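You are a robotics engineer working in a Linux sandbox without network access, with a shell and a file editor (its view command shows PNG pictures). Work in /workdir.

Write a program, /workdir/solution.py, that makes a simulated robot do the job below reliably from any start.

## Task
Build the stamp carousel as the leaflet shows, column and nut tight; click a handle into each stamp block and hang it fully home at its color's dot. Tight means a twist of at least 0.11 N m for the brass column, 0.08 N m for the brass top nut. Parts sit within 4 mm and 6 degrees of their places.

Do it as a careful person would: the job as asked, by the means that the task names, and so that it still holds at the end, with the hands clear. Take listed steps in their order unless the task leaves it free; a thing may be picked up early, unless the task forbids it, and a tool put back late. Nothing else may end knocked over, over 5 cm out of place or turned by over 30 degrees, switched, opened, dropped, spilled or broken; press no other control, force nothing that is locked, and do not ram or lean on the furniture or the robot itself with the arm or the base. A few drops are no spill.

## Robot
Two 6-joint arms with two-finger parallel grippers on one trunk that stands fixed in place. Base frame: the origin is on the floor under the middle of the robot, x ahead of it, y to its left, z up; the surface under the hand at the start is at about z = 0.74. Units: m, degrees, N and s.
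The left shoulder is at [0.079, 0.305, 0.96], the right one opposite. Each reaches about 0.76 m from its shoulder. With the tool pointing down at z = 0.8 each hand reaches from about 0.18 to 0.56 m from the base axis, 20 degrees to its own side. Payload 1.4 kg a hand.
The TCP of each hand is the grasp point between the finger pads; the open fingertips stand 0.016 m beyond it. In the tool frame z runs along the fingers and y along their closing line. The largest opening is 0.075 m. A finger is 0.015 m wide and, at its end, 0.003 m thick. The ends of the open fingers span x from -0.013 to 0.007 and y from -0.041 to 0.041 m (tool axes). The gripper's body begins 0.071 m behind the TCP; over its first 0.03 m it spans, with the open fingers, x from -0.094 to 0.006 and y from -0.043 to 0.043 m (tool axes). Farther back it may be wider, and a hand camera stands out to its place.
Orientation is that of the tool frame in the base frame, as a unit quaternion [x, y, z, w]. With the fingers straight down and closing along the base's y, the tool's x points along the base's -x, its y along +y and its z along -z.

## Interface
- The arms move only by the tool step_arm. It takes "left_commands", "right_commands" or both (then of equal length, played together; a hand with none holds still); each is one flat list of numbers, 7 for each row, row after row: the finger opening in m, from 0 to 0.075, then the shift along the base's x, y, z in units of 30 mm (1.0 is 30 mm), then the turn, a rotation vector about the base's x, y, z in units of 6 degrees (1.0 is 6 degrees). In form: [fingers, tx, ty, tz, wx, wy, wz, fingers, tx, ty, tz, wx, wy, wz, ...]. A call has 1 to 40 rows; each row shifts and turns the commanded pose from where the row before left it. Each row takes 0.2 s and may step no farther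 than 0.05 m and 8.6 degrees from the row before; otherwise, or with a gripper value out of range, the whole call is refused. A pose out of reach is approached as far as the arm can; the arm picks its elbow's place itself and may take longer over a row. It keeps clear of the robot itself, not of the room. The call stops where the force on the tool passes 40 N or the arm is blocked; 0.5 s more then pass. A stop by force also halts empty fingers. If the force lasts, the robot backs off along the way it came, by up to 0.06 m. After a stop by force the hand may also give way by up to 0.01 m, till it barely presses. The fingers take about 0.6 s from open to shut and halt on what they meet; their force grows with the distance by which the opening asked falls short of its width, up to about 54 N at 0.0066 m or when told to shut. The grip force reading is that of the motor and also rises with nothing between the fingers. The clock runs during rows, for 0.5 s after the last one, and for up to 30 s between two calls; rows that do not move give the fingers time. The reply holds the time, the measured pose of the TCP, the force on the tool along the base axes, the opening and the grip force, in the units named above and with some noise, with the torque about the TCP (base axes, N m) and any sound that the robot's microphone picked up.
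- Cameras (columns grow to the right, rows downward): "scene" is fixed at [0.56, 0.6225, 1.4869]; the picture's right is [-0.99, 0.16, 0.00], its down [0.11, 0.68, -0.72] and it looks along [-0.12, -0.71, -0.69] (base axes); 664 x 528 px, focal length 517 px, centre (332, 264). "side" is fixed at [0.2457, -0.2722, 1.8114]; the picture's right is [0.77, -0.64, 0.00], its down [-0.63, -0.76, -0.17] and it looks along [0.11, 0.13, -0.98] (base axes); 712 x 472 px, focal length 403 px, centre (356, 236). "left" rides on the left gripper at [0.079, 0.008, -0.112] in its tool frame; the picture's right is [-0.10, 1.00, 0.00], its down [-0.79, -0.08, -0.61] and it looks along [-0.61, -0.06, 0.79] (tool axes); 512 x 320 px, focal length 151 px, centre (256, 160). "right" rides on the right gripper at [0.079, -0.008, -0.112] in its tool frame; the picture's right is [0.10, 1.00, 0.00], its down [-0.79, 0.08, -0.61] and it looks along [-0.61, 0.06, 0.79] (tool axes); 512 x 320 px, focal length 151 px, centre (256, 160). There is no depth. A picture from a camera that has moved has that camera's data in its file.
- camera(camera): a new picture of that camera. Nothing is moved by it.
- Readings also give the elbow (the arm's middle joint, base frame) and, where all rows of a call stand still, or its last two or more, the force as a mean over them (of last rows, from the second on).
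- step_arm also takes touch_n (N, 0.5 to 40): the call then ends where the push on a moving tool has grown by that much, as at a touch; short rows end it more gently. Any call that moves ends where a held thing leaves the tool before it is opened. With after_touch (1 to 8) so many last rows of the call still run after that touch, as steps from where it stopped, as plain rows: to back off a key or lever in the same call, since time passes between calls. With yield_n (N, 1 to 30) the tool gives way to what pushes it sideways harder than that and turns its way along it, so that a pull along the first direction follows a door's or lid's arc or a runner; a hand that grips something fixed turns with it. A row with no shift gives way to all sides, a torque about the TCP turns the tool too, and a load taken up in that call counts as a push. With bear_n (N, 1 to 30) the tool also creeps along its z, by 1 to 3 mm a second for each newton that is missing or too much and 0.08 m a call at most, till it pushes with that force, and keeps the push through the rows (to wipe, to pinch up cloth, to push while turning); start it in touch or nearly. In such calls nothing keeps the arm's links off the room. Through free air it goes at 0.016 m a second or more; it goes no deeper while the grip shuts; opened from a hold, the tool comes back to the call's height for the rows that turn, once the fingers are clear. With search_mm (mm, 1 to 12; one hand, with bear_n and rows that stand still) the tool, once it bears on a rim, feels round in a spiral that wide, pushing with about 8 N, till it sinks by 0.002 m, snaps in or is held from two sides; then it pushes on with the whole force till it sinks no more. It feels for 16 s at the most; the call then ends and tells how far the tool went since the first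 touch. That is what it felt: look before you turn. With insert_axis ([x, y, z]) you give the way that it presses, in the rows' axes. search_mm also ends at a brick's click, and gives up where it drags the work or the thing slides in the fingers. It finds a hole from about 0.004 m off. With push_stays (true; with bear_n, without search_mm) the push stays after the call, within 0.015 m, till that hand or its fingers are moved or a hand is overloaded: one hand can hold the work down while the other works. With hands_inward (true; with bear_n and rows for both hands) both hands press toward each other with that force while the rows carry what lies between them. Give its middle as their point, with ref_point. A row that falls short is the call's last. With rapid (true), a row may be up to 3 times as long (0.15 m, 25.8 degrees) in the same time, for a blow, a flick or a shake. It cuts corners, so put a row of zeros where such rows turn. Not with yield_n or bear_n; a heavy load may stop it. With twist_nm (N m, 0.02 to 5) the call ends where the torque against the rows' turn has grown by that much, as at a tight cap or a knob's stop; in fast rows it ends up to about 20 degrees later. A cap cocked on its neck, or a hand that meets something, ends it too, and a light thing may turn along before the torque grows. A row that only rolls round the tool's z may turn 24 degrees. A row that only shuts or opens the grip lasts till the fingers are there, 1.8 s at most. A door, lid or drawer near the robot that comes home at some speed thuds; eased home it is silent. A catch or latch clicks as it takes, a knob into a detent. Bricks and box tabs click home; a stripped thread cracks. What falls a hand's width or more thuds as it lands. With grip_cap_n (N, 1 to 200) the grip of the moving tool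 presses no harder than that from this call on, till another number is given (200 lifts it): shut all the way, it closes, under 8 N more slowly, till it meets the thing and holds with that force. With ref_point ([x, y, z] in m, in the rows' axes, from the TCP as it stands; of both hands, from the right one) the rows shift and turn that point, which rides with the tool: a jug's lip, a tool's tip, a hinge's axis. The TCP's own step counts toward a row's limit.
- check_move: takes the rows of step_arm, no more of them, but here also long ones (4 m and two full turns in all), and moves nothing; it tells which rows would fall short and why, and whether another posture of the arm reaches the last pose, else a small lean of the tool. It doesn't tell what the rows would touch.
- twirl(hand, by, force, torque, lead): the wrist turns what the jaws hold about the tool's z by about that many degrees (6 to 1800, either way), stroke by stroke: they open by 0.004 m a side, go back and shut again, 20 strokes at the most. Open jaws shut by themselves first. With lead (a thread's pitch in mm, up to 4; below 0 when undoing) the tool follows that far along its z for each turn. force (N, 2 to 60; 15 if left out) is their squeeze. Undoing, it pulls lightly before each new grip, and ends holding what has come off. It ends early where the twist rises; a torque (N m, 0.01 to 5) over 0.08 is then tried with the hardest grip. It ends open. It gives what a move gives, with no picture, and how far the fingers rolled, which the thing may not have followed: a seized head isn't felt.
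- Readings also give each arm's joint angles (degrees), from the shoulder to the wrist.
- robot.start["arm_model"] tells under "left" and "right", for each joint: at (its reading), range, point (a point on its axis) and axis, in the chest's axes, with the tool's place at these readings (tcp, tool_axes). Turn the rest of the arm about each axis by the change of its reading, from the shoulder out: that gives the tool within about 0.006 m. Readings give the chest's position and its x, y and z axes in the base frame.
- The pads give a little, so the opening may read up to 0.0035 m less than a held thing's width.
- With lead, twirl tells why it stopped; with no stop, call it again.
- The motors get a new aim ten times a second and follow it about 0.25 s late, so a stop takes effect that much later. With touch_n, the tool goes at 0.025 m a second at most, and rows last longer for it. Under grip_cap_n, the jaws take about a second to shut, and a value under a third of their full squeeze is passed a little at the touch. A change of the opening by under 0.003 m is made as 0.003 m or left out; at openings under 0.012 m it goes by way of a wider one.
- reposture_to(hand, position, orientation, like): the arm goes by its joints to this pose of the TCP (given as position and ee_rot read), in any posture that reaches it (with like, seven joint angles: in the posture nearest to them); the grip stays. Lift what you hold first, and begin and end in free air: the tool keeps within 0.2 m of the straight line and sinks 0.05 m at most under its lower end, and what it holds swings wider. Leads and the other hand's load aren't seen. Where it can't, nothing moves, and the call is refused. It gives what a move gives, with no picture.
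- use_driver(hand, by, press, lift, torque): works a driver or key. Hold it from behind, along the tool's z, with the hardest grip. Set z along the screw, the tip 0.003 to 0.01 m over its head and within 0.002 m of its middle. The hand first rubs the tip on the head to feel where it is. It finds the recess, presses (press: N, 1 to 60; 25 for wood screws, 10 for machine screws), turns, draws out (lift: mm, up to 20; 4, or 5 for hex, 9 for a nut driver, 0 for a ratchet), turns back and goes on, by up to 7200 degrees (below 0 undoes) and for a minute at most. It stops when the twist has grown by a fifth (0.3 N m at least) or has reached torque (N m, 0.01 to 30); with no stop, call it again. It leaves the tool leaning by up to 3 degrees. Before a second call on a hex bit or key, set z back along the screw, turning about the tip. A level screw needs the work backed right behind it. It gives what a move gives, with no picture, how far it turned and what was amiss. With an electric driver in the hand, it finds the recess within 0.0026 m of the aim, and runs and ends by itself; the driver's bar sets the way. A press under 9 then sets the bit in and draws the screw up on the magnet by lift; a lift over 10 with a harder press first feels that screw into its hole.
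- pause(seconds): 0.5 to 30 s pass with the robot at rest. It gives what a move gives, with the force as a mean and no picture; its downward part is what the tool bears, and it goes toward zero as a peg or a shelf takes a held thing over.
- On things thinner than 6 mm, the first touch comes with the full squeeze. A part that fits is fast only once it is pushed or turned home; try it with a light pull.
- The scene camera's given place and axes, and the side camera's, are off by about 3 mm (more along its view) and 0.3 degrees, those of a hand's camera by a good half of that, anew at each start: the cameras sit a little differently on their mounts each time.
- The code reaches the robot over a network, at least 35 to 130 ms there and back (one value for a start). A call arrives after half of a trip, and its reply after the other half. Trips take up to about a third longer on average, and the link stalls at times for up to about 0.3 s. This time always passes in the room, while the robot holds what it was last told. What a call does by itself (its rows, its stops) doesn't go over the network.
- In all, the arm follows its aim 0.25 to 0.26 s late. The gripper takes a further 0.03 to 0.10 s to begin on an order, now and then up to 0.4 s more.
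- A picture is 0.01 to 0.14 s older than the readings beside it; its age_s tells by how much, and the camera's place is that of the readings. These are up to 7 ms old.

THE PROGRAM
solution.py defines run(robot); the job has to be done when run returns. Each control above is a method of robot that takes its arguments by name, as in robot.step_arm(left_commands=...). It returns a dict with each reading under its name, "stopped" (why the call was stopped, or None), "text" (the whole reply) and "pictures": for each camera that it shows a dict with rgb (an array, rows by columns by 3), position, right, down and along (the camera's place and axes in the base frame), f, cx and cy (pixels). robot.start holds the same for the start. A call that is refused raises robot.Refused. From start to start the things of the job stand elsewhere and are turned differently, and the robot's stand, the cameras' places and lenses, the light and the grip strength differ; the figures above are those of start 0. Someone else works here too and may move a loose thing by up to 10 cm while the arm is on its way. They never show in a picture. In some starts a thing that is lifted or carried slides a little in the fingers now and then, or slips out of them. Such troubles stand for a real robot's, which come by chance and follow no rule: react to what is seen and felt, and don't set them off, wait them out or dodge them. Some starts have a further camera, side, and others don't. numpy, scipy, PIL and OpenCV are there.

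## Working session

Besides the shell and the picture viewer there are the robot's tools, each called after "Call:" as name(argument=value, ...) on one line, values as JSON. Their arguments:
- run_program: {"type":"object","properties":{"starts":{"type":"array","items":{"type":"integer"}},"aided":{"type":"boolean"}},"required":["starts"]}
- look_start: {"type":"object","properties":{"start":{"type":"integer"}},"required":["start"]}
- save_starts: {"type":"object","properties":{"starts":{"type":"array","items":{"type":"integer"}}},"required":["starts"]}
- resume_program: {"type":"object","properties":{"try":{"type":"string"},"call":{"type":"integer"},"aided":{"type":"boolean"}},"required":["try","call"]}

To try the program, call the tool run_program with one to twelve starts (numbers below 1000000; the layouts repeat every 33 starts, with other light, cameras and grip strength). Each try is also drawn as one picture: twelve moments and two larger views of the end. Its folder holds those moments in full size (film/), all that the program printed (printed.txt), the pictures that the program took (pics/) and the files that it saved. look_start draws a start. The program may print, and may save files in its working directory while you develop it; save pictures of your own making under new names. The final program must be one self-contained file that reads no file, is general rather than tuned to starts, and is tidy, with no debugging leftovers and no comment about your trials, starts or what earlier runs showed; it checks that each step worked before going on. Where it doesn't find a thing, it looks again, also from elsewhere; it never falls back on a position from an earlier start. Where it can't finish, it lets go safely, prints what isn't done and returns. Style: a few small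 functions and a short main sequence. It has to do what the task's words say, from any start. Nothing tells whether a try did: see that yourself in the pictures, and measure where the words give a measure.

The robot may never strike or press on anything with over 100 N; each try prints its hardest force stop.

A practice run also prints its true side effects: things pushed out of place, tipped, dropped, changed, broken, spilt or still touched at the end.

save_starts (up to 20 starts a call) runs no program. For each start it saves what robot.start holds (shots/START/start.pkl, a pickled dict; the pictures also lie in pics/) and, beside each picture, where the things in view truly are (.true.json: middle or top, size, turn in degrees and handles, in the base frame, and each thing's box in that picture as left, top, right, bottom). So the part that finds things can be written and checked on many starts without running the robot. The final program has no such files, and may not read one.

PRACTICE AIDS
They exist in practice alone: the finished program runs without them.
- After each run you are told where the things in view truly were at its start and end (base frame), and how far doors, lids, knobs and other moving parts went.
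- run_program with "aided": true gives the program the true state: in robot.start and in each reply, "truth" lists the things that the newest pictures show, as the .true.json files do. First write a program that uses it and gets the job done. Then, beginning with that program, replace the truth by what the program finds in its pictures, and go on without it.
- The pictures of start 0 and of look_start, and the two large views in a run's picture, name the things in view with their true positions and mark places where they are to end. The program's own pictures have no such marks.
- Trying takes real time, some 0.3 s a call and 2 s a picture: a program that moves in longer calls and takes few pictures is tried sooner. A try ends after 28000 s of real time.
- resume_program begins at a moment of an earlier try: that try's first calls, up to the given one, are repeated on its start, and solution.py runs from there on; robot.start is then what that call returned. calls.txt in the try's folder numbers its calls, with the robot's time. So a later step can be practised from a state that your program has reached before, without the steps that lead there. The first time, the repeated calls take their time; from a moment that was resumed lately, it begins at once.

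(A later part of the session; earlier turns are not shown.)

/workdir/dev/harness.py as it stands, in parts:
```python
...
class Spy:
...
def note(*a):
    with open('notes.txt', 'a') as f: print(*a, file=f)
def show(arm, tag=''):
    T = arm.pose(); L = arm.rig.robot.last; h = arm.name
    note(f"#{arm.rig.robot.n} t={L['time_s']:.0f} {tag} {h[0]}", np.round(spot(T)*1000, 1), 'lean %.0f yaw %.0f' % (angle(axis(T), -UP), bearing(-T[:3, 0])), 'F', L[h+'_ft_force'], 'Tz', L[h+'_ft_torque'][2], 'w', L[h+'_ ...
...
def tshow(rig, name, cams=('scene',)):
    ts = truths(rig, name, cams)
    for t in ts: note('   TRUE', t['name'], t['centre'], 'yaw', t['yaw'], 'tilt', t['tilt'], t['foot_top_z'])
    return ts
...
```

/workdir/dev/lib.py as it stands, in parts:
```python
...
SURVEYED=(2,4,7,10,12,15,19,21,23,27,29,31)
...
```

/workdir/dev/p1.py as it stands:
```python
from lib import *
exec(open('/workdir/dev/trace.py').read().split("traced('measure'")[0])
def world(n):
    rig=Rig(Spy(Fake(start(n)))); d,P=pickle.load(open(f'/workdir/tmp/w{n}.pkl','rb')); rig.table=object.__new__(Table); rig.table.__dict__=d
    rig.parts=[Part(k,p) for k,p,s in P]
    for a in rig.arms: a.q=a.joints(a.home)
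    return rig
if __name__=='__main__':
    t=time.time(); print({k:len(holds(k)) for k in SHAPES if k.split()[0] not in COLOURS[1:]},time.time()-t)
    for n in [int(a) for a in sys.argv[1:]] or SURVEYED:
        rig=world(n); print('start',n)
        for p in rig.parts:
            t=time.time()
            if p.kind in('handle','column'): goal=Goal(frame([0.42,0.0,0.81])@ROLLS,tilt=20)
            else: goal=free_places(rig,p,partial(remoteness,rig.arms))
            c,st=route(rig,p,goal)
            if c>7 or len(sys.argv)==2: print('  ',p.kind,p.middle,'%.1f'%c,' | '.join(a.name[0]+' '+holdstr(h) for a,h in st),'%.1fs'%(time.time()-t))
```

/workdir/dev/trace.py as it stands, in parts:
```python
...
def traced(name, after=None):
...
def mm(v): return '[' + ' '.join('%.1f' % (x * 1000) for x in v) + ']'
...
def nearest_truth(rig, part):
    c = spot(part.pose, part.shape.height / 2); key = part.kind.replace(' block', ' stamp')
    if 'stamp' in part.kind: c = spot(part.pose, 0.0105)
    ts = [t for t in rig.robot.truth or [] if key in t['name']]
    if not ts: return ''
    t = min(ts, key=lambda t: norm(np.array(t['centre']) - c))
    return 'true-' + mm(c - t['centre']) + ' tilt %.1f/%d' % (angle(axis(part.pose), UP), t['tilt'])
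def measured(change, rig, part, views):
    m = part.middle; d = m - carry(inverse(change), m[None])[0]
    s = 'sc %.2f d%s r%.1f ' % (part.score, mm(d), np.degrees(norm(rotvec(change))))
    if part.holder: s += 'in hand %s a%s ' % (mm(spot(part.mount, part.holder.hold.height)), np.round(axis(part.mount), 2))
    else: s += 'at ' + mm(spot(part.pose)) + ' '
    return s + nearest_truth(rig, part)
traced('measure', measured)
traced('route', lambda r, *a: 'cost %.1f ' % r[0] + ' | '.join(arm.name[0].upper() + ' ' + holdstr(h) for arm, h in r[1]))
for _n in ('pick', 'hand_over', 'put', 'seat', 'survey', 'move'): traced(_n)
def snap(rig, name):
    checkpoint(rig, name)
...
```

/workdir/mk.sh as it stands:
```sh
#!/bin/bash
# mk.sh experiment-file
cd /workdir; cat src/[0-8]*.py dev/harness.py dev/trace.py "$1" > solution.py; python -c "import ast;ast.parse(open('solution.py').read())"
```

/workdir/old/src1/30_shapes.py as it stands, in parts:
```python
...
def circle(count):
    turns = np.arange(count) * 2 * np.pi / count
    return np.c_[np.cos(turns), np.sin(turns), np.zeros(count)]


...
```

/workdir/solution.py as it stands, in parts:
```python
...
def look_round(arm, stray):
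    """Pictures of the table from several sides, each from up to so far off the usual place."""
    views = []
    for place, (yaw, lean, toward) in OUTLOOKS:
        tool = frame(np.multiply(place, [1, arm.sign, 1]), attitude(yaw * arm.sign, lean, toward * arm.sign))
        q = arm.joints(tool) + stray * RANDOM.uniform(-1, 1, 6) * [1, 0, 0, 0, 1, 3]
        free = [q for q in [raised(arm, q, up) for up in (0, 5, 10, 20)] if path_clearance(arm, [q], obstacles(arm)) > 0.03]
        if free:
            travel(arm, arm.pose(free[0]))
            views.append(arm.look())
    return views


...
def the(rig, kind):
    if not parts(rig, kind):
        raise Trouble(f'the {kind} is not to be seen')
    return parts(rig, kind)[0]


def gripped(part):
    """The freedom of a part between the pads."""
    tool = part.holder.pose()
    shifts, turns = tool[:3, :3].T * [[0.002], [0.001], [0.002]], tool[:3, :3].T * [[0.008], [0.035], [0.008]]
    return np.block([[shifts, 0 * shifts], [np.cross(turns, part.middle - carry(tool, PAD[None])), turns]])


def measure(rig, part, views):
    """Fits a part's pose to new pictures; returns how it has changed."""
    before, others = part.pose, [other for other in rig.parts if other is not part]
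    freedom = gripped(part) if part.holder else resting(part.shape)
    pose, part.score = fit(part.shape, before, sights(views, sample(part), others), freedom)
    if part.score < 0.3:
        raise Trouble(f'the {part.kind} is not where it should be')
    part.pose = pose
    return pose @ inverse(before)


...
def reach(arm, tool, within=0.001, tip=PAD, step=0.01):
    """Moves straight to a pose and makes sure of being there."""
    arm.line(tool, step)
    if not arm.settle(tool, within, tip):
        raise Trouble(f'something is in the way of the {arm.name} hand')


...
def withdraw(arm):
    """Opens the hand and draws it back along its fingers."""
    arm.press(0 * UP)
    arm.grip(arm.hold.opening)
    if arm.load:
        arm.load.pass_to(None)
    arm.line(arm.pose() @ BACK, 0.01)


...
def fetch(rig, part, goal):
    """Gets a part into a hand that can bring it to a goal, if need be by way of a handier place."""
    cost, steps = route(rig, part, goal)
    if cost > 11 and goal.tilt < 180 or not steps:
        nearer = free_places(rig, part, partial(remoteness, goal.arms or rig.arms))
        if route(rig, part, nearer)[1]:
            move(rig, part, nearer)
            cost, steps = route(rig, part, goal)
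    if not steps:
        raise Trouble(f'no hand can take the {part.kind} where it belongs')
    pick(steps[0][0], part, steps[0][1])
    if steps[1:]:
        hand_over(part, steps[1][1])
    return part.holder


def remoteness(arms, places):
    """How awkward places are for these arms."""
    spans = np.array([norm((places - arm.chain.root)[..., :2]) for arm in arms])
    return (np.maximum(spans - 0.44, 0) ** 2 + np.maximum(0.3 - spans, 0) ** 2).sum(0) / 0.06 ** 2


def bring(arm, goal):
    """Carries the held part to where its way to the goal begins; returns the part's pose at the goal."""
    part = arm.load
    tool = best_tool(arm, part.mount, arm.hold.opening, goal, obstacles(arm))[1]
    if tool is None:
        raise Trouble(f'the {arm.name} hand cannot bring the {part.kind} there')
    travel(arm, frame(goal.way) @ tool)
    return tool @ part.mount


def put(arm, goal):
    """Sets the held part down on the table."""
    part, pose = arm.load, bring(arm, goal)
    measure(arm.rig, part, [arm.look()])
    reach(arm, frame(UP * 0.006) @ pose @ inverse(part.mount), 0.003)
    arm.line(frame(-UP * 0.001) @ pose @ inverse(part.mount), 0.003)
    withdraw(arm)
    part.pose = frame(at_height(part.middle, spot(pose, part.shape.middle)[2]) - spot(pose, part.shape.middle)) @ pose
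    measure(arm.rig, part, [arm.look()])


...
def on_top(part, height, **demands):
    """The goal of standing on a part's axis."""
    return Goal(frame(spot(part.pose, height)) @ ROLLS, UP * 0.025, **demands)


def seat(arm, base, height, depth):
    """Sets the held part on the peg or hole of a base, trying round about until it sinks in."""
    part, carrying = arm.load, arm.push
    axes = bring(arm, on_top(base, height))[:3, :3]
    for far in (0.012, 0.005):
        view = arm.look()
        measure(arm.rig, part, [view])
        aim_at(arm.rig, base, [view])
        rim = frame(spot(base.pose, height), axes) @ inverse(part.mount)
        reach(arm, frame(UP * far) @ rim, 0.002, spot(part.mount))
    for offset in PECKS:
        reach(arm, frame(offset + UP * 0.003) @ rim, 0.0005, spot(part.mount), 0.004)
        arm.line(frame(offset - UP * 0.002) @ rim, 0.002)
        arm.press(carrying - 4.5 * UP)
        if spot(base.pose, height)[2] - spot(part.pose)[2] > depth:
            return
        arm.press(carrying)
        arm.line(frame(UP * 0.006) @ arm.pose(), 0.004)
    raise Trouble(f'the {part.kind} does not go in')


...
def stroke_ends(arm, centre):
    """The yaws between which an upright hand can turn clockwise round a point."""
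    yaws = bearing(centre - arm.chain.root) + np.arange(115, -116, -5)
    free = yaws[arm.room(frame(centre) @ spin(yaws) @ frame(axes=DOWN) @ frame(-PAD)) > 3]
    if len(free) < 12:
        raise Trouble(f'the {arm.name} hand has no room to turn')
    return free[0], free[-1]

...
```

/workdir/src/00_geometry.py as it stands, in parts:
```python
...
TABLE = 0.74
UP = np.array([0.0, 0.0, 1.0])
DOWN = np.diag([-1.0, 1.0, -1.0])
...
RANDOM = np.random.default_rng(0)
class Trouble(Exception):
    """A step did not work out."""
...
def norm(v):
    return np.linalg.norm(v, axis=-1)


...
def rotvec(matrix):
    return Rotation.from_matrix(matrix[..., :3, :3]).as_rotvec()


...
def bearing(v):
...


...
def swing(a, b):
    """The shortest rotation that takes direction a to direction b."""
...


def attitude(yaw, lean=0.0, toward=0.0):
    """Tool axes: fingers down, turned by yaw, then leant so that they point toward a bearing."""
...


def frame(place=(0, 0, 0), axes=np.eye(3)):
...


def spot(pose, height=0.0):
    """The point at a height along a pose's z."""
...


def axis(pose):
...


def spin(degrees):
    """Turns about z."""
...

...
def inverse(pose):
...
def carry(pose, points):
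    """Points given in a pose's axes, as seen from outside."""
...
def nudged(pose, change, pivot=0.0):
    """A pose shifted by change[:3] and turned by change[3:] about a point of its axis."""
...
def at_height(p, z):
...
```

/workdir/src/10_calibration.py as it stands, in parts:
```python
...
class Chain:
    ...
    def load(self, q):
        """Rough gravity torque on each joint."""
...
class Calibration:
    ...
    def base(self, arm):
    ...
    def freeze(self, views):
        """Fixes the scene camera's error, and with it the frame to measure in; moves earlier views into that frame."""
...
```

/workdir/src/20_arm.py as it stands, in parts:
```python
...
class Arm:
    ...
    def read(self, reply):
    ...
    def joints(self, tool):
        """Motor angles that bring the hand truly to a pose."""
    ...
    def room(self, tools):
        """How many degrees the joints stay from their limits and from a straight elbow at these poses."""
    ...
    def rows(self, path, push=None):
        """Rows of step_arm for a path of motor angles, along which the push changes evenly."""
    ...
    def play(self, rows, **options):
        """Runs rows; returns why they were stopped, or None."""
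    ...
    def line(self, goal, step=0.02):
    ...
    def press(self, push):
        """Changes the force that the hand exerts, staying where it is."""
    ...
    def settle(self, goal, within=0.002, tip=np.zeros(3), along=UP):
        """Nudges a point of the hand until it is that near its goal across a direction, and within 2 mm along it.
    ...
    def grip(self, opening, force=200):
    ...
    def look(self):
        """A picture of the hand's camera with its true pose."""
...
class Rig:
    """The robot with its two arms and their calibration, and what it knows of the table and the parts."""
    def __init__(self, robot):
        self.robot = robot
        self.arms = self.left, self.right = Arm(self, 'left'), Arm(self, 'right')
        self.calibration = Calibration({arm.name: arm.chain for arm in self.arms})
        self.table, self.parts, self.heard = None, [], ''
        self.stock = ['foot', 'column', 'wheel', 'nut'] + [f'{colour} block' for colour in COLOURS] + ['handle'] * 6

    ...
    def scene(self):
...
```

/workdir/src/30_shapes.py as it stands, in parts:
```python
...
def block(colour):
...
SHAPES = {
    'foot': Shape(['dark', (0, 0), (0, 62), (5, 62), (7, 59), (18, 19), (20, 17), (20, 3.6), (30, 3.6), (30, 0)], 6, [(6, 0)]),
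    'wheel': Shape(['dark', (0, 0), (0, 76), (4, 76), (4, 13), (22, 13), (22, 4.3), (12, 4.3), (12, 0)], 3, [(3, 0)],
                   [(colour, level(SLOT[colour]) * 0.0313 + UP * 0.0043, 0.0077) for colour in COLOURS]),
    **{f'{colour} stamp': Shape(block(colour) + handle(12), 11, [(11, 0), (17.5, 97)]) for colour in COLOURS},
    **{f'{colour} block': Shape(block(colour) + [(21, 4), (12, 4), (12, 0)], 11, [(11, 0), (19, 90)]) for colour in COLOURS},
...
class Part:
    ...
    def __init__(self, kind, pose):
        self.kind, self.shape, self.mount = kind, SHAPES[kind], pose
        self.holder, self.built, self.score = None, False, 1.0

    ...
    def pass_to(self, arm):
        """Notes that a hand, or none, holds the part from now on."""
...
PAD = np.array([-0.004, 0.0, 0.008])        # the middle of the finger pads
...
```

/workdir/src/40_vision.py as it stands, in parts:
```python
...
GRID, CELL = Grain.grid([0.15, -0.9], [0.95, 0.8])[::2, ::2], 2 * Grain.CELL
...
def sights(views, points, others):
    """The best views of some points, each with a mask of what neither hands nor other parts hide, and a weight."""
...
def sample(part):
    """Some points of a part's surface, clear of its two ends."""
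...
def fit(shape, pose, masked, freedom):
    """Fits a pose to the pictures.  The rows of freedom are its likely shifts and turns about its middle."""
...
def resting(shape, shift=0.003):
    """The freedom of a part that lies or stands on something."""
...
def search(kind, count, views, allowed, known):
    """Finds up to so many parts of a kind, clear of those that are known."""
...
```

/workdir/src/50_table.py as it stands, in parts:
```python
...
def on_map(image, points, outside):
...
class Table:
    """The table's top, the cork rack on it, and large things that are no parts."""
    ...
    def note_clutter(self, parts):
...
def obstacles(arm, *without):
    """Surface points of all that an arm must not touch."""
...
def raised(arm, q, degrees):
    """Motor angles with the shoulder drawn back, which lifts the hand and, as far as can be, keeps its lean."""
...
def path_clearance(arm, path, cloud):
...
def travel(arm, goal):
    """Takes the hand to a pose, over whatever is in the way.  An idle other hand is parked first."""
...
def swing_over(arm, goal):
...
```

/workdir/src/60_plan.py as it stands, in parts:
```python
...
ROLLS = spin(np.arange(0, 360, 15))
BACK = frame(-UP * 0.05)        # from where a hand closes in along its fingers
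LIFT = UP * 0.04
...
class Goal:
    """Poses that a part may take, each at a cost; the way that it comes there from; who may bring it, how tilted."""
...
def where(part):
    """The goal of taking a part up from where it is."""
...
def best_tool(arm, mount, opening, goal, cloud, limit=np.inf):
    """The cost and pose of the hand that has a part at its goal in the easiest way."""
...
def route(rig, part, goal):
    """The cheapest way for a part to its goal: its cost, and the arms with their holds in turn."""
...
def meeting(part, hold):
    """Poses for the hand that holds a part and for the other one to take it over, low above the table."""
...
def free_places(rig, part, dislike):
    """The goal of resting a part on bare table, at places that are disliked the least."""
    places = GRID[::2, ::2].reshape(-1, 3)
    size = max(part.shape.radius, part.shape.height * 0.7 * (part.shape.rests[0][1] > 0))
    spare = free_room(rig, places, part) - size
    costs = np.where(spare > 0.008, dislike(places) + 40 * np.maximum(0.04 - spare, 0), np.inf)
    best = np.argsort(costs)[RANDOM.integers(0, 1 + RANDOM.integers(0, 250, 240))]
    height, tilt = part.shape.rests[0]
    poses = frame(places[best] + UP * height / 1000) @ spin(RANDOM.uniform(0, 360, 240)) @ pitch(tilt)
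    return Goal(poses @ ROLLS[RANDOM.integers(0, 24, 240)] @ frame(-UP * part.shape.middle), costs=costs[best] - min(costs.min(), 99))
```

```bash
cd /workdir; cat > src/70_skills.py <<'E'


# ---------------------------------------------------------------- looking at parts

OUTLOOKS = [([0.31, 0.30, 0.91], (0, 15, 0)), ([0.50, 0.33, 0.90], (35, 22, 0)),
            ([0.50, 0.08, 0.90], (-15, 28, -25)), ([0.33, 0.05, 0.90], (-70, 10, -40))]       # for the left hand


def look_round(arm, stray):
    """Pictures of the table from several sides, each from up to so far off the usual place."""
    views = []
    for place, (yaw, lean, toward) in OUTLOOKS:
        tool = frame(np.multiply(place, [1, arm.sign, 1]), attitude(yaw * arm.sign, lean, toward * arm.sign))
        q = arm.joints(tool) + stray * RANDOM.uniform(-1, 1, 6) * [1, 0, 0, 0, 1, 3]
        free = [q for q in [raised(arm, q, up) for up in (0, 5, 10, 20)] if path_clearance(arm, [q], obstacles(arm)) > 0.03]
        if free:
            travel(arm, arm.pose(free[0]))
            views.append(arm.look())
    return views


def survey(rig):
    """Looks over the table with all cameras, and searches for the parts that are not where they were."""
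    first = rig.table is None
    if first:
        park(rig)
        rig.scene()
    views = [view for arm in rig.arms for view in look_round(arm, 0.0 if first else 0.15)]
    park(rig)
    if first:
        rig.calibration.freeze(views)
    views.append(rig.scene())
    rig.table = rig.table or Table(views)
    for part in [part for part in rig.parts if not part.sure]:
        if not measured(rig, part, views, 0.3 if part.built else 0.6):
            rig.parts.remove(part)
    for kind in SHAPES:
        count = rig.stock.count(kind) - len(parts(rig, kind))
        rig.parts += search(kind, count, views, rig.table.top, rig.parts) if count else []
    if first:
        rig.table.note_clutter(rig.parts)


def parts(rig, kind):
    return [part for part in rig.parts if part.kind == kind]


def the(rig, kind):
    if not parts(rig, kind):
        raise Trouble(f'the {kind} is not to be seen')
    return parts(rig, kind)[0]


def gripped(part):
    """The freedom of a part between the pads."""
    tool = part.holder.pose()
    shifts, turns = tool[:3, :3].T * [[0.002], [0.001], [0.002]], tool[:3, :3].T * [[0.008], [0.035], [0.008]]
    return np.block([[shifts, 0 * shifts], [np.cross(turns, part.middle - carry(tool, PAD[None])), turns]])


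def measured(rig, part, views, least=0.3):
    """Fits a part's pose to new pictures; tells whether they bear it out.  All that is built moves with what carries it."""
    before, others = part.pose, [other for other in rig.parts if other is not part]
    freedom = gripped(part) if part.holder else np.diag([0.002, 0.002, 0.0003, 0, 0, 0.15]) if part.built else resting(part.shape)
    pose, part.score = fit(part.shape, before, sights(views, sample(part), others), freedom)
    if part.score > least:
        part.pose = pose
        for other in others if part.sure else []:
            if other.built:
                other.pose = pose @ inverse(before) @ other.pose
    return part.score > least


def measure(rig, part, views):
    if not measured(rig, part, views):
        raise Trouble(f'the {part.kind} is not where it should be')


# ---------------------------------------------------------------- taking parts up and putting them down

WEIGHT = {'foot': 11.5, 'column': 2.1, 'wheel': 1.0, 'nut': 0.8}


def park(rig):
    for arm in rig.arms:
        swing_over(arm, arm.joints(arm.home))


def reach(arm, tool, within=0.001, tip=PAD, step=0.01):
    """Moves straight to a pose and makes sure of being there."""
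    arm.line(tool, step)
    if not arm.settle(tool, within, tip):
        raise Trouble(f'something is in the way of the {arm.name} hand')


def close(arm, width):
    arm.grip(0)
    if not -0.004 < arm.width - width < 0.002:
        raise Trouble(f'the {arm.name} hand missed its hold')


def grasp(arm, part, hold, tool):
    """Closes the hand on a part, measuring it twice on the way."""
    mount, arm.hold, arm.opening = inverse(tool) @ part.pose, hold, hold.opening
    travel(arm, tool @ BACK)
    measure(arm.rig, part, [eye.look() for eye in (arm, part.holder) if eye])
    reach(arm, part.pose @ inverse(mount) @ frame(spot(BACK) / 2), 0.003)
    measure(arm.rig, part, [eye.look() for eye in (arm, part.holder) if eye])
    reach(arm, part.pose @ inverse(mount), step=0.006)
    close(arm, hold.width)
    part.pass_to(arm)
    across, lengthwise = spot(part.mount, hold.height) * [0, 1, 0], axis(part.mount)
    part.mount = nudged(part.mount, np.r_[-across, rotvec(swing(lengthwise, lengthwise * [1, 0, 1]))], hold.height)


def withdraw(arm):
    """Opens the hand and draws it back along its fingers."""
    arm.press(0 * UP)
    if arm.load:
        arm.load.pass_to(None)
    arm.grip(arm.hold.opening)
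    backs = [arm.pose() @ frame(spot(BACK) * share) for share in (1, 0.7, 0.4, 0)]
    arm.line(next((back for back in backs if arm.room(back) > 0), backs[-1]), 0.01)


def pick(arm, part, hold):
    grasp(arm, part, hold, best_tool(arm, hold.mount, hold.opening, where(part), obstacles(arm, part))[1])
    lifted = frame(LIFT) @ arm.pose()
    arm.press(UP * WEIGHT.get(part.kind, 0.0))
    arm.line(lifted, 0.008)
    measure(arm.rig, part, [arm.look()])


def hand_over(part, hold):
    giver = part.holder
    gives, takes = meeting(part, hold)
    travel(giver, gives)
    grasp(giver.other, part, hold, giver.pose() @ inverse(gives) @ takes)
    withdraw(giver)
    giver.other.press(UP * WEIGHT.get(part.kind, 0.0))


def take(part, steps):
    """Follows a route; returns the arm that then holds the part."""
    if not steps:
        raise Trouble(f'no hand can take the {part.kind} where it belongs')
    pick(steps[0][0], part, steps[0][1])
    if steps[1:]:
        hand_over(part, steps[1][1])
    return part.holder


def fetch(rig, part, goal):
    """Gets a part into a hand that can bring it to a goal, if need be by way of a handier place."""
    for arms in (goal.arms or rig.arms, rig.arms):
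        cost, steps = route(rig, part, goal)
        if cost < 9:
            return take(part, steps)
        nearer = free_places(rig, part, partial(remoteness, arms))
        detour, first_steps = route(rig, part, nearer)
        if detour < cost - 2:
            put(take(part, first_steps), nearer)
    return take(part, route(rig, part, goal)[1])


def remoteness(arms, places):
    """How awkward places are for these arms."""
    spans = np.array([norm((places - arm.chain.root)[..., :2]) for arm in arms])
    return (np.maximum(spans - 0.45, 0) ** 2 + np.maximum(0.3 - spans, 0) ** 2).sum(0) / 0.06 ** 2


def bring(arm, goal):
    """Carries the held part to where its way to the goal begins; returns the part's pose at the goal."""
    part = arm.load
    tool = best_tool(arm, part.mount, arm.hold.opening, goal, obstacles(arm))[1]
    if tool is None:
        raise Trouble(f'the {arm.name} hand cannot bring the {part.kind} there')
    travel(arm, frame(goal.way) @ tool)
    return tool @ part.mount


def put(arm, goal):
    """Sets the held part down on the table."""
    part, pose = arm.load, bring(arm, goal)
    measure(arm.rig, part, [arm.look()])
    reach(arm, frame(UP * 0.006) @ pose @ inverse(part.mount), 0.003)
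    arm.line(frame(-UP * 0.001) @ pose @ inverse(part.mount), 0.003)
    shift = (part.middle - spot(pose, part.shape.middle)) * [1, 1, 0]
    withdraw(arm)
    part.pose = frame(shift) @ pose
    measure(arm.rig, part, [arm.look()])


def move(rig, part, goal):
    put(fetch(rig, part, goal), goal)


# ---------------------------------------------------------------- fitting parts together

PECKS = np.vstack([np.zeros((1, 3)), 0.0013 * circle(5), 0.0026 * circle(9)])


def on_top(part, height, **demands):
    """The goal of standing on a part's axis."""
    return Goal(frame(spot(part.pose, height)) @ ROLLS, UP * 0.025, **demands)


def seat(arm, base, height, depth):
    """Sets the held part on the peg or hole of a base, trying round about until it sinks in."""
    part, carrying = arm.load, arm.push
    axes = bring(arm, on_top(base, height))[:3, :3]
    for far in (0.01, 0.005):
        views = [arm.look()]
        measure(arm.rig, part, views)
        if part.shape.radius < 0.05:        # the wheel hides what it goes on
            measure(arm.rig, base, views)
        rim = frame(spot(base.pose, height), axes) @ inverse(part.mount)
        reach(arm, frame(UP * far) @ rim, 0.002, spot(part.mount))
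    for offset in PECKS:
        reach(arm, frame(offset + UP * 0.003) @ rim, 0.0005, spot(part.mount), 0.004)
        arm.line(frame(offset - UP * 0.002) @ rim, 0.002)
        arm.press(carrying - 4.5 * UP)
        if spot(base.pose, height)[2] - spot(part.pose)[2] > depth:
            return
        arm.press(carrying)
        arm.line(frame(UP * 0.006) @ arm.pose(), 0.004)
    raise Trouble(f'the {part.kind} does not go in')


def upright(centre, yaws):
    """Poses of a hand that points straight down with its pads at a point."""
    return frame(centre) @ spin(yaws) @ frame(-DOWN @ PAD, DOWN)


def roll(arm, centre, start, end, step=7, **options):
    """Turns an upright hand round a point, from one yaw to another; returns why it stopped short."""
    yaws = np.linspace(start, end, int(abs(end - start) / step) + 2)[1:]
    return arm.play(arm.rows([arm.joints(tool) for tool in upright(centre, yaws)]), **options)


def stroke_ends(arm, centre):
    """The yaws between which an upright hand can turn clockwise round a point."""
    yaws = bearing(centre - arm.chain.root) + np.arange(110, -111, -5)
    free = yaws[arm.room(upright(centre, yaws)) > 3]
    if len(free) < 12:
        raise Trouble(f'the {arm.name} hand has no room to turn')
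    return free[0], free[-1]


def yaw_of(arm):
    ahead = bearing(spot(arm.pose()) - arm.chain.root)
    return ahead + (bearing(-arm.pose()[:3, 0]) - ahead + 180) % 360 - 180
E
cat > src/80_job.py <<'E'


# ---------------------------------------------------------------- the job

SITE_ROOM = 0.125       # kept clear round the carousel's axis


def choose_site(rig):
    """The arm that is to turn the screws, and a place for the carousel where it can do that from straight above."""
    foot = the(rig, 'foot')
    places = np.vstack([spot(foot.pose), GRID[::2, ::2].reshape(-1, 3)])
    edge, gap = on_map(rig.table.edge, places, 0.0), rig.table.gap(places)
    costs = 40 * np.maximum(0.11 - edge, 0) + 30 * np.maximum(0.2 - gap, 0) + 99 * ((edge < 0.07) | (gap < 0.08))
    costs[0] -= 2
    for part in rig.parts:
        if part is not foot:
            costs += (norm((places - part.middle)[:, :2]) < SITE_ROOM) * (1 if 'block' in part.kind else 3)
    spans = np.array([norm((places - arm.chain.root)[:, :2]) for arm in rig.arms])
    costs = costs + ((spans - 0.38) / 0.04) ** 2 + 99 * (spans > 0.425) + ((spans[::-1] - 0.56) / 0.04) ** 2
    side, index = np.unravel_index(costs.argmin(), costs.shape)
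    return rig.arms[side], at_height(places[index], TABLE)


def stand_foot(rig):
    rig.builder, rig.site = choose_site(rig)
    foot = the(rig, 'foot')
    for part in rig.parts:
        if part is not foot and norm((part.middle - rig.site)[:2]) < SITE_ROOM:
            move(rig, part, free_places(rig, part, partial(remoteness, [rig.builder] if 'block' in part.kind else rig.arms)))
    if norm((foot.middle - rig.site)[:2]) > 0.005:
        move(rig, foot, Goal(frame(rig.site) @ ROLLS))
    foot.pose, foot.built, foot.sure = frame(at_height(foot.middle, TABLE)), True, True
E
python - <<'E'
p='/workdir/src/30_shapes.py'; s=open(p).read()
s=s.replace("self.holder, self.built, self.score = None, False, 1.0","self.holder, self.score = None, 1.0\n        self.built = self.sure = False      # let go of in the carousel, and seen to be right there")
open(p,'w').write(s)
p='/workdir/src/20_arm.py'; s=open(p).read()
s=s.replace("        self.table, self.parts, self.heard = None, [], ''\n","        self.table = self.builder = self.site = None\n        self.parts, self.heard = [], ''\n")
open(p,'w').write(s)
p='/workdir/src/60_plan.py'; s=open(p).read()
s=s.replace("""    costs = np.where(spare > 0.008,""","""    if rig.site is not None and part.kind != 'foot':
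        spare = np.minimum(spare, norm(places - rig.site) - SITE_ROOM - 0.01)
    costs = np.where(spare > 0.008,""")
open(p,'w').write(s)
p='/workdir/dev/trace.py'; s=open(p).read()
a=s.index('def measured(change'); b=s.index("traced('route'")
s=s[:a]+'''_measured = measured
def measured(rig, part, views, least=0.3):
    t = time.process_time(); before = part.pose; r = _measured(rig, part, views, least); d = part.middle - spot(before, part.shape.middle)
    s = 'sc %.2f d%s r%.1f ' % (part.score, mm(d), np.degrees(norm(rotvec(part.pose @ inverse(before)))))
    if part.holder: s += 'in hand %s a%s ' % (mm(spot(part.mount, part.holder.hold.height)), np.round(axis(part.mount), 2))
    else: s += 'at ' + mm(spot(part.pose)) + ' '
    note(f'  #{rig.robot.n} meas {part.kind}', s + nearest_truth(rig, part), '' if r else 'FAILED'); return r
'''+s[b:]
open(p,'w').write(s)
E
cat > dev/x3.py <<'E'
def recover(rig):
    for arm in rig.arms:
        if arm.load and arm.width < 0.003: arm.load.pass_to(None)
        if arm.hold and not arm.load: withdraw(arm)
    for arm in rig.arms:
        if arm.load: put(arm, free_places(rig, arm.load, partial(remoteness, [arm])))
    survey(rig)
def attempt(rig, step):
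    for _ in range(3):
        try: return step(rig)
        except Trouble as t: note('TROUBLE', t); recover(rig)
    raise Trouble('gave up')
def experiment(robot):
    rig=Rig(Spy(robot)); survey(rig); snap(rig,'survey')
    attempt(rig,stand_foot); snap(rig,'foot'); note(rig.builder.name,rig.site)
    L=rig.builder; foot=the(rig,'foot')
    attempt(rig,lambda rig: fetch(rig,the(rig,'column'),on_top(foot,0.03,arms=[L],tilt=0))); snap(rig,'held')
    seat(L,foot,0.03,0.0035); show(L,'seated'); tshow(rig,'column'); snap(rig,'seated')
E
./mk.sh dev/x3.py; cd dev; python - <<'E'
from p1 import *
for n in SURVEYED:
    rig=world(n); a,s=choose_site(rig); print(n,a.name,s,[p.kind for p in rig.parts if norm((p.middle-s)[:2])<SITE_ROOM],[np.subtract(*stroke_ends(a,at_height(s,z))) for z in (0.843,0.89,0.94)])
E
```

```text
2 left [0.406 0.14  0.74 ] ['foot', 'blue block'] [np.float64(220.0), np.float64(220.0), np.float64(220.0)]
4 left [0.398 0.148 0.74 ] ['green block', 'blue block'] [np.float64(220.0), np.float64(220.0), np.float64(220.0)]
7 left [0.406 0.14  0.74 ] ['red block', 'orange block', 'blue block'] [np.float64(220.0), np.float64(220.0), np.float64(220.0)]
10 left [0.454 0.148 0.74 ] [] [np.float64(220.0), np.float64(220.0), np.float64(220.0)]
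12 left [0.406 0.14  0.74 ] ['blue block'] [np.float64(220.0), np.float64(220.0), np.float64(220.0)]
15 left [0.422 0.124 0.74 ] ['yellow block', 'blue block'] [np.float64(220.0), np.float64(220.0), np.float64(220.0)]
19 left [0.374 0.188 0.74 ] [] [np.float64(220.0), np.float64(220.0), np.float64(220.0)]
21 right [ 0.406 -0.124  0.74 ] [] [np.float64(220.0), np.float64(220.0), np.float64(220.0)]
23 left [0.406 0.14  0.74 ] ['green block'] [np.float64(220.0), np.float64(220.0), np.float64(220.0)]
27 left [0.406 0.156 0.74 ] [] [np.float64(220.0), np.float64(220.0), np.float64(220.0)]
29 left [0.43 0.14 0.74] ['green block'] [np.float64(220.0), np.float64(220.0), np.float64(220.0)]
31 left [0.406 0.14  0.74 ] ['yellow block', 'green block'] [np.float64(220.0), np.float64(220.0), np.float64(220.0)]
```

Call:
run_program(starts=[0], aided=true)

```text
start 0: the program ran to its end; ended at 203 s after 119 calls; force stops 0; side effects: wj carousel column is still touched; picture: runs/021_start0/film.png
truly, at the start (base frame, m): carousel foot middle [0.411, -0.119, 0.755], turned 92.0 degrees; slotted wheel middle [0.576, -0.345, 0.751], turned -180.0 degrees; red stamp block middle [0.566, 0.105, 0.75], turned -48.0 degrees; orange stamp block middle [0.419, 0.223, 0.75], turned -15.0 degrees; yellow stamp block middle [0.485, 0.044, 0.75], turned -45.0 degrees; green stamp block middle [0.326, 0.028, 0.75], turned -67.0 degrees; blue stamp block middle [0.478, 0.119, 0.75], turned -121.0 degrees; purple stamp block middle [0.573, 0.261, 0.75], turned -67.0 degrees; brass column middle [0.581, -0.061, 0.754], turned -106.0 degrees; brass top nut middle [0.39, -0.495, 0.752], turned 110.0 degrees; stamp handle middle [0.279, -0.242, 0.752], turned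 129.0 degrees; stamp handle middle [0.354, -0.36, 0.774], turned -90.0 degrees; stamp handle middle [0.265, -0.362, 0.752], turned -156.0 degrees; stamp handle middle [0.366, -0.22, 0.752], turned 129.0 degrees; stamp handle middle [0.41, -0.36, 0.774], turned -90.0 degrees; stamp handle middle [0.41, -0.415, 0.774], turned -90.0 degrees
truly, at the end (base frame, m): carousel foot middle [0.408, -0.101, 0.755], turned 90.0 degrees; slotted wheel middle [0.576, -0.345, 0.751], turned -180.0 degrees; red stamp block middle [0.566, 0.105, 0.75], turned -48.0 degrees; orange stamp block middle [0.419, 0.223, 0.75], turned -15.0 degrees; yellow stamp block middle [0.485, 0.044, 0.75], turned -45.0 degrees; green stamp block middle [0.326, 0.028, 0.75], turned -67.0 degrees; blue stamp block middle [0.478, 0.119, 0.75], turned -121.0 degrees; purple stamp block middle [0.573, 0.261, 0.75], turned -67.0 degrees; brass column middle [0.406, -0.096, 0.856], turned 0.0 degrees; brass top nut middle [0.39, -0.495, 0.752], turned 110.0 degrees; stamp handle middle [0.279, -0.242, 0.752], turned 129.0 degrees; stamp handle middle [0.265, -0.362, 0.752], turned -156.0 degrees; stamp handle middle [0.366, -0.22, 0.752], turned 129.0 degrees; stamp handle middle [0.41, -0.36, 0.774], turned -90.0 degrees; stamp handle middle [0.41, -0.415, 0.774], turned -90.0 degrees; handle rack middle [0.382, -0.36, 0.747], turned -90.0 degrees
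Traceback (most recent call last):
  File "solution.py", line 1614, in g
    r = f(*a, **k)
  File "solution.py", line 1471, in seat
    measure(arm.rig, part, views)
    ~~~~~~~^^^^^^^^^^^^^^^^^^^^^^
  File "solution.py", line 1333, in measure
    raise Trouble(f'the {part.kind} is not where it should be')
<run_path>.Trouble: the column is not where it should be
```

```bash
cd /workdir; ls; cat runs/021_start0/notes.txt | cut -c1-260; wc -l src/*.py dev/*.py
```

```text
dev
mk.sh
old
pics
runs
shots
solution.py
src
start0
tmp
#0 t=0 survey 
CHECKPOINT survey call 23
#23 t=47 move foot
  #23 t=47 route foot cost 3.7 R s26 tilt0 at[-4.0 14.0] o27 c3.7 (0.1s)
#23 t=47 pick R foot
  #25 meas foot sc 0.96 d[0.2 3.0 -0.2] r0.0 at [409.9 -122.7 740.8] true-[-1.0 -3.8 0.8] tilt 0.3/0 
  #27 meas foot sc 0.95 d[0.0 -0.1 0.0] r0.2 at [409.9 -122.8 740.8] true-[-1.0 -3.9 0.8] tilt 0.3/0 
  #33 meas foot sc 0.96 d[-0.8 1.9 -0.4] r0.5 in hand [-3.5 2.0 13.5] a[ 0.01 -0.01 -1.  ] true-[-0.6 -4.9 0.4] tilt 0.6/1 
#33 t=71 put R
  #35 meas foot sc 0.95 d[0.7 0.3 -0.2] r0.5 in hand [-4.1 2.0 13.7] a[ 0.02 -0.01 -1.  ] true-[-1.1 -4.7 0.7] tilt 1.5/1 
  #41 meas foot sc 0.96 d[-1.0 0.6 0.1] r0.2 at [407.3 -106.4 740.1] true-[-0.7 -5.4 0.1] tilt 0.1/0 
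CHECKPOINT foot call 41
right [ 0.406 -0.108  0.74 ]
  #41 t=80 route column cost 6.3 L s37 tilt-105 at[-8.0 11.0] o38 c1.8 | R s99 tilt0 at[-4.0 5.0] o28 c1.0 (0.3s)
#41 t=80 pick L column
  #44 meas column sc 0.60 d[-0.2 -4.5 0.0] r0.1 at [596.7 -15.2 755.3] true-[-0.1 -10.5 -0.3] tilt 91.6/91 
  #46 meas column sc 0.59 d[0.0 -1.3 -0.0] r0.1 at [596.7 -16.6 755.3] true-[-0.1 -11.9 -0.4] tilt 91.7/91 
TROUBLE something is in the way of the left hand
#62 t=107 survey 
  #83 meas wheel sc 0.75 d[-0.6 0.9 0.7] r0.7 at [576.2 -354.9 741.4] true-[0.3 -10.0 1.4] tilt 0.6/0 
  #83 meas red block sc 0.80 d[0.2 1.2 -0.3] r0.2 at [565.8 99.8 739.5] true-[-0.2 -5.2 0.0] tilt 0.0/0 
  #83 meas orange block sc 0.87 d[0.3 1.7 0.0] r0.2 at [418.1 219.2 739.6] true-[-0.9 -3.8 0.1] tilt 0.1/0 
  #83 meas yellow block sc 0.74 d[-0.1 0.7 -0.1] r0.2 at [484.2 38.6 740.1] true-[-0.8 -5.4 0.6] tilt 0.1/0 
  #83 meas green block sc 0.90 d[0.1 2.6 0.5] r0.1 at [324.1 23.6 740.8] true-[-1.9 -4.4 1.3] tilt 0.1/0 
  #83 meas blue block sc 0.83 d[0.4 0.6 -0.1] r0.1 at [477.0 114.1 739.9] true-[-1.0 -4.9 0.4] tilt 0.1/0 
  #83 meas purple block sc 0.80 d[0.3 0.8 -0.4] r0.4 at [573.1 257.3 739.1] true-[0.1 -3.7 -0.4] tilt 0.0/0 
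  #83 meas column sc 0.63 d[-4.6 7.5 -0.9] r1.3 at [591.2 -8.8 754.4] true-[0.6 -6.4 -0.2] tilt 91.6/91 
  #83 meas nut sc 0.66 d[0.7 -0.1 0.8] r0.5 at [390.3 -506.3 741.9] true-[0.3 -11.3 1.9] tilt 0.1/0 
  #83 meas handle sc 0.81 d[-0.5 1.2 0.8] r1.6 at [409.7 -423.4 747.1] true-[-1.1 -8.1 2.6] tilt 1.6/0 
  #83 meas handle sc 0.77 d[-0.3 0.1 1.4] r1.4 at [352.3 -368.3 747.6] true-[-2.0 -7.6 3.1] tilt 1.4/0 
  #83 meas handle sc 0.74 d[-0.1 0.2 1.3] r1.3 at [253.5 -395.6 753.4] true-[-2.1 -5.7 2.2] tilt 88.6/90 
  #83 meas handle sc 0.69 d[-1.3 2.3 1.5] r3.3 at [408.8 -369.3 748.4] true-[-1.7 -8.1 3.8] tilt 2.6/0 
  #83 meas handle sc 0.69 d[-0.2 0.5 1.2] r0.9 at [258.4 -225.8 756.5] true-[-2.2 -6.8 3.3] tilt 92.3/90 
  #83 meas handle sc 0.69 d[0.5 0.5 0.7] r1.0 at [346.4 -204.2 754.5] true-[-1.5 -7.5 2.3] tilt 90.3/90 
  #83 t=147 route column cost 6.3 L s37 tilt-105 at[-4.0 14.0] o38 c3.7 | R s99 tilt0 at[-4.0 5.0] o28 c1.0 (0.1s)
#83 t=147 pick L column
  #85 meas column sc 0.61 d[-0.6 -3.7 0.4] r0.3 at [590.8 -12.5 754.8] true-[-0.0 -10.1 0.1] tilt 91.6/91 
  #92 meas column sc 0.65 d[-0.2 -0.9 0.1] r0.2 at [590.8 -13.4 755.0] true-[-0.2 -10.9 0.3] tilt 91.7/91 
  #100 meas column sc 0.44 d[-1.4 0.4 -0.8] r3.9 in hand [-3.7 1.7 13.1] a[ 0.95 -0.    0.32] true-[1.2 -11.6 0.1] tilt 94.9/94 
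#100 t=169 hand_over column
  #104 meas column sc 0.45 d[0.1 -0.3 1.3] r0.3 in hand [-2.6 1.5 12.4] a[ 0.95 -0.01  0.32] true-[-1.1 -3.5 0.3] tilt 61.5/61 
  #108 meas column sc 0.42 d[0.0 0.0 1.5] r0.2 in hand [-1.6 1.4 11.4] a[ 0.95 -0.01  0.32] true-[-1.0 -3.1 2.0] tilt 61.3/61 
CHECKPOINT held call 116
#116 t=191 seat R foot
  #119 meas column sc 0.29 d[0.0 0.0 0.0] r0.0 in hand [-5.2 0.0 5.1] a[ 0. -0. -1.] true-[0.6 -8.4 1.4] tilt 1.0/1 FAILED
Traceback (most recent call last):
  File "solution.py", line 1639, in run
    try: experiment(robot)
         ~~~~~~~~~~^^^^^^^
  File "solution.py", line 1658, in experiment
    seat(L,foot,0.03,0.0035); show(L,'seated'); tshow(rig,'column'); snap(rig,'seated')
    ~~~~^^^^^^^^^^^^^^^^^^^^
  File "solution.py", line 1614, in g
    r = f(*a, **k)
  File "solution.py", line 1471, in seat
    measure(arm.rig, part, views)
    ~~~~~~~^^^^^^^^^^^^^^^^^^^^^^
  File "solution.py", line 1333, in measure
    raise Trouble(f'the {part.kind} is not where it should be')
<run_path>.Trouble: the column is not where it should be

   205 src/00_geometry.py
   236 src/10_calibration.py
   180 src/20_arm.py
   194 src/30_shapes.py
   160 src/40_vision.py
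   117 src/50_table.py
   165 src/60_plan.py
   252 src/70_skills.py
    32 src/80_job.py
    23 dev/cal1.py
    23 dev/cal2.py
    14 dev/cal3.py
    25 dev/cal4.py
    12 dev/calls.py
    36 dev/col1.py
     6 dev/col2.py
    41 dev/col3.py
    53 dev/common.py
    24 dev/d1.py
    28 dev/e1.py
    12 dev/e10.py
    17 dev/e11.py
    32 dev/e12.py
    20 dev/e13.py
    31 dev/e2.py
    20 dev/e3.py
    10 dev/e4.py
    34 dev/e5.py
    15 dev/e6.py
     9 dev/e7.py
     7 dev/e8.py
    28 dev/e9.py
    30 dev/fit1.py
    12 dev/fr.py
    20 dev/fr2.py
    10 dev/fr3.py
     9 dev/fr4.py
    19 dev/fr5.py
    19 dev/fr6.py
     6 dev/fr7.py
    64 dev/harness.py
    28 dev/kin.py
    46 dev/lib.py
    11 dev/m1.py
    26 dev/mkviews.py
    17 dev/p1.py
    49 dev/reg.py
    54 dev/reg2.py
    21 dev/stiff.py
    13 dev/stiff2.py
     5 dev/t1.py
    35 dev/trace.py
     3 dev/v1.py
    10 dev/v10.py
     4 dev/v2.py
    12 dev/v3.py
    15 dev/v4.py
    14 dev/v5.py
     8 dev/v6.py
    14 dev/v7.py
     9 dev/v8.py
    12 dev/v9.py
    19 dev/x1.py
    30 dev/x2.py
    18 dev/x3.py
    43 dev/xbase.py
  2766 total
```

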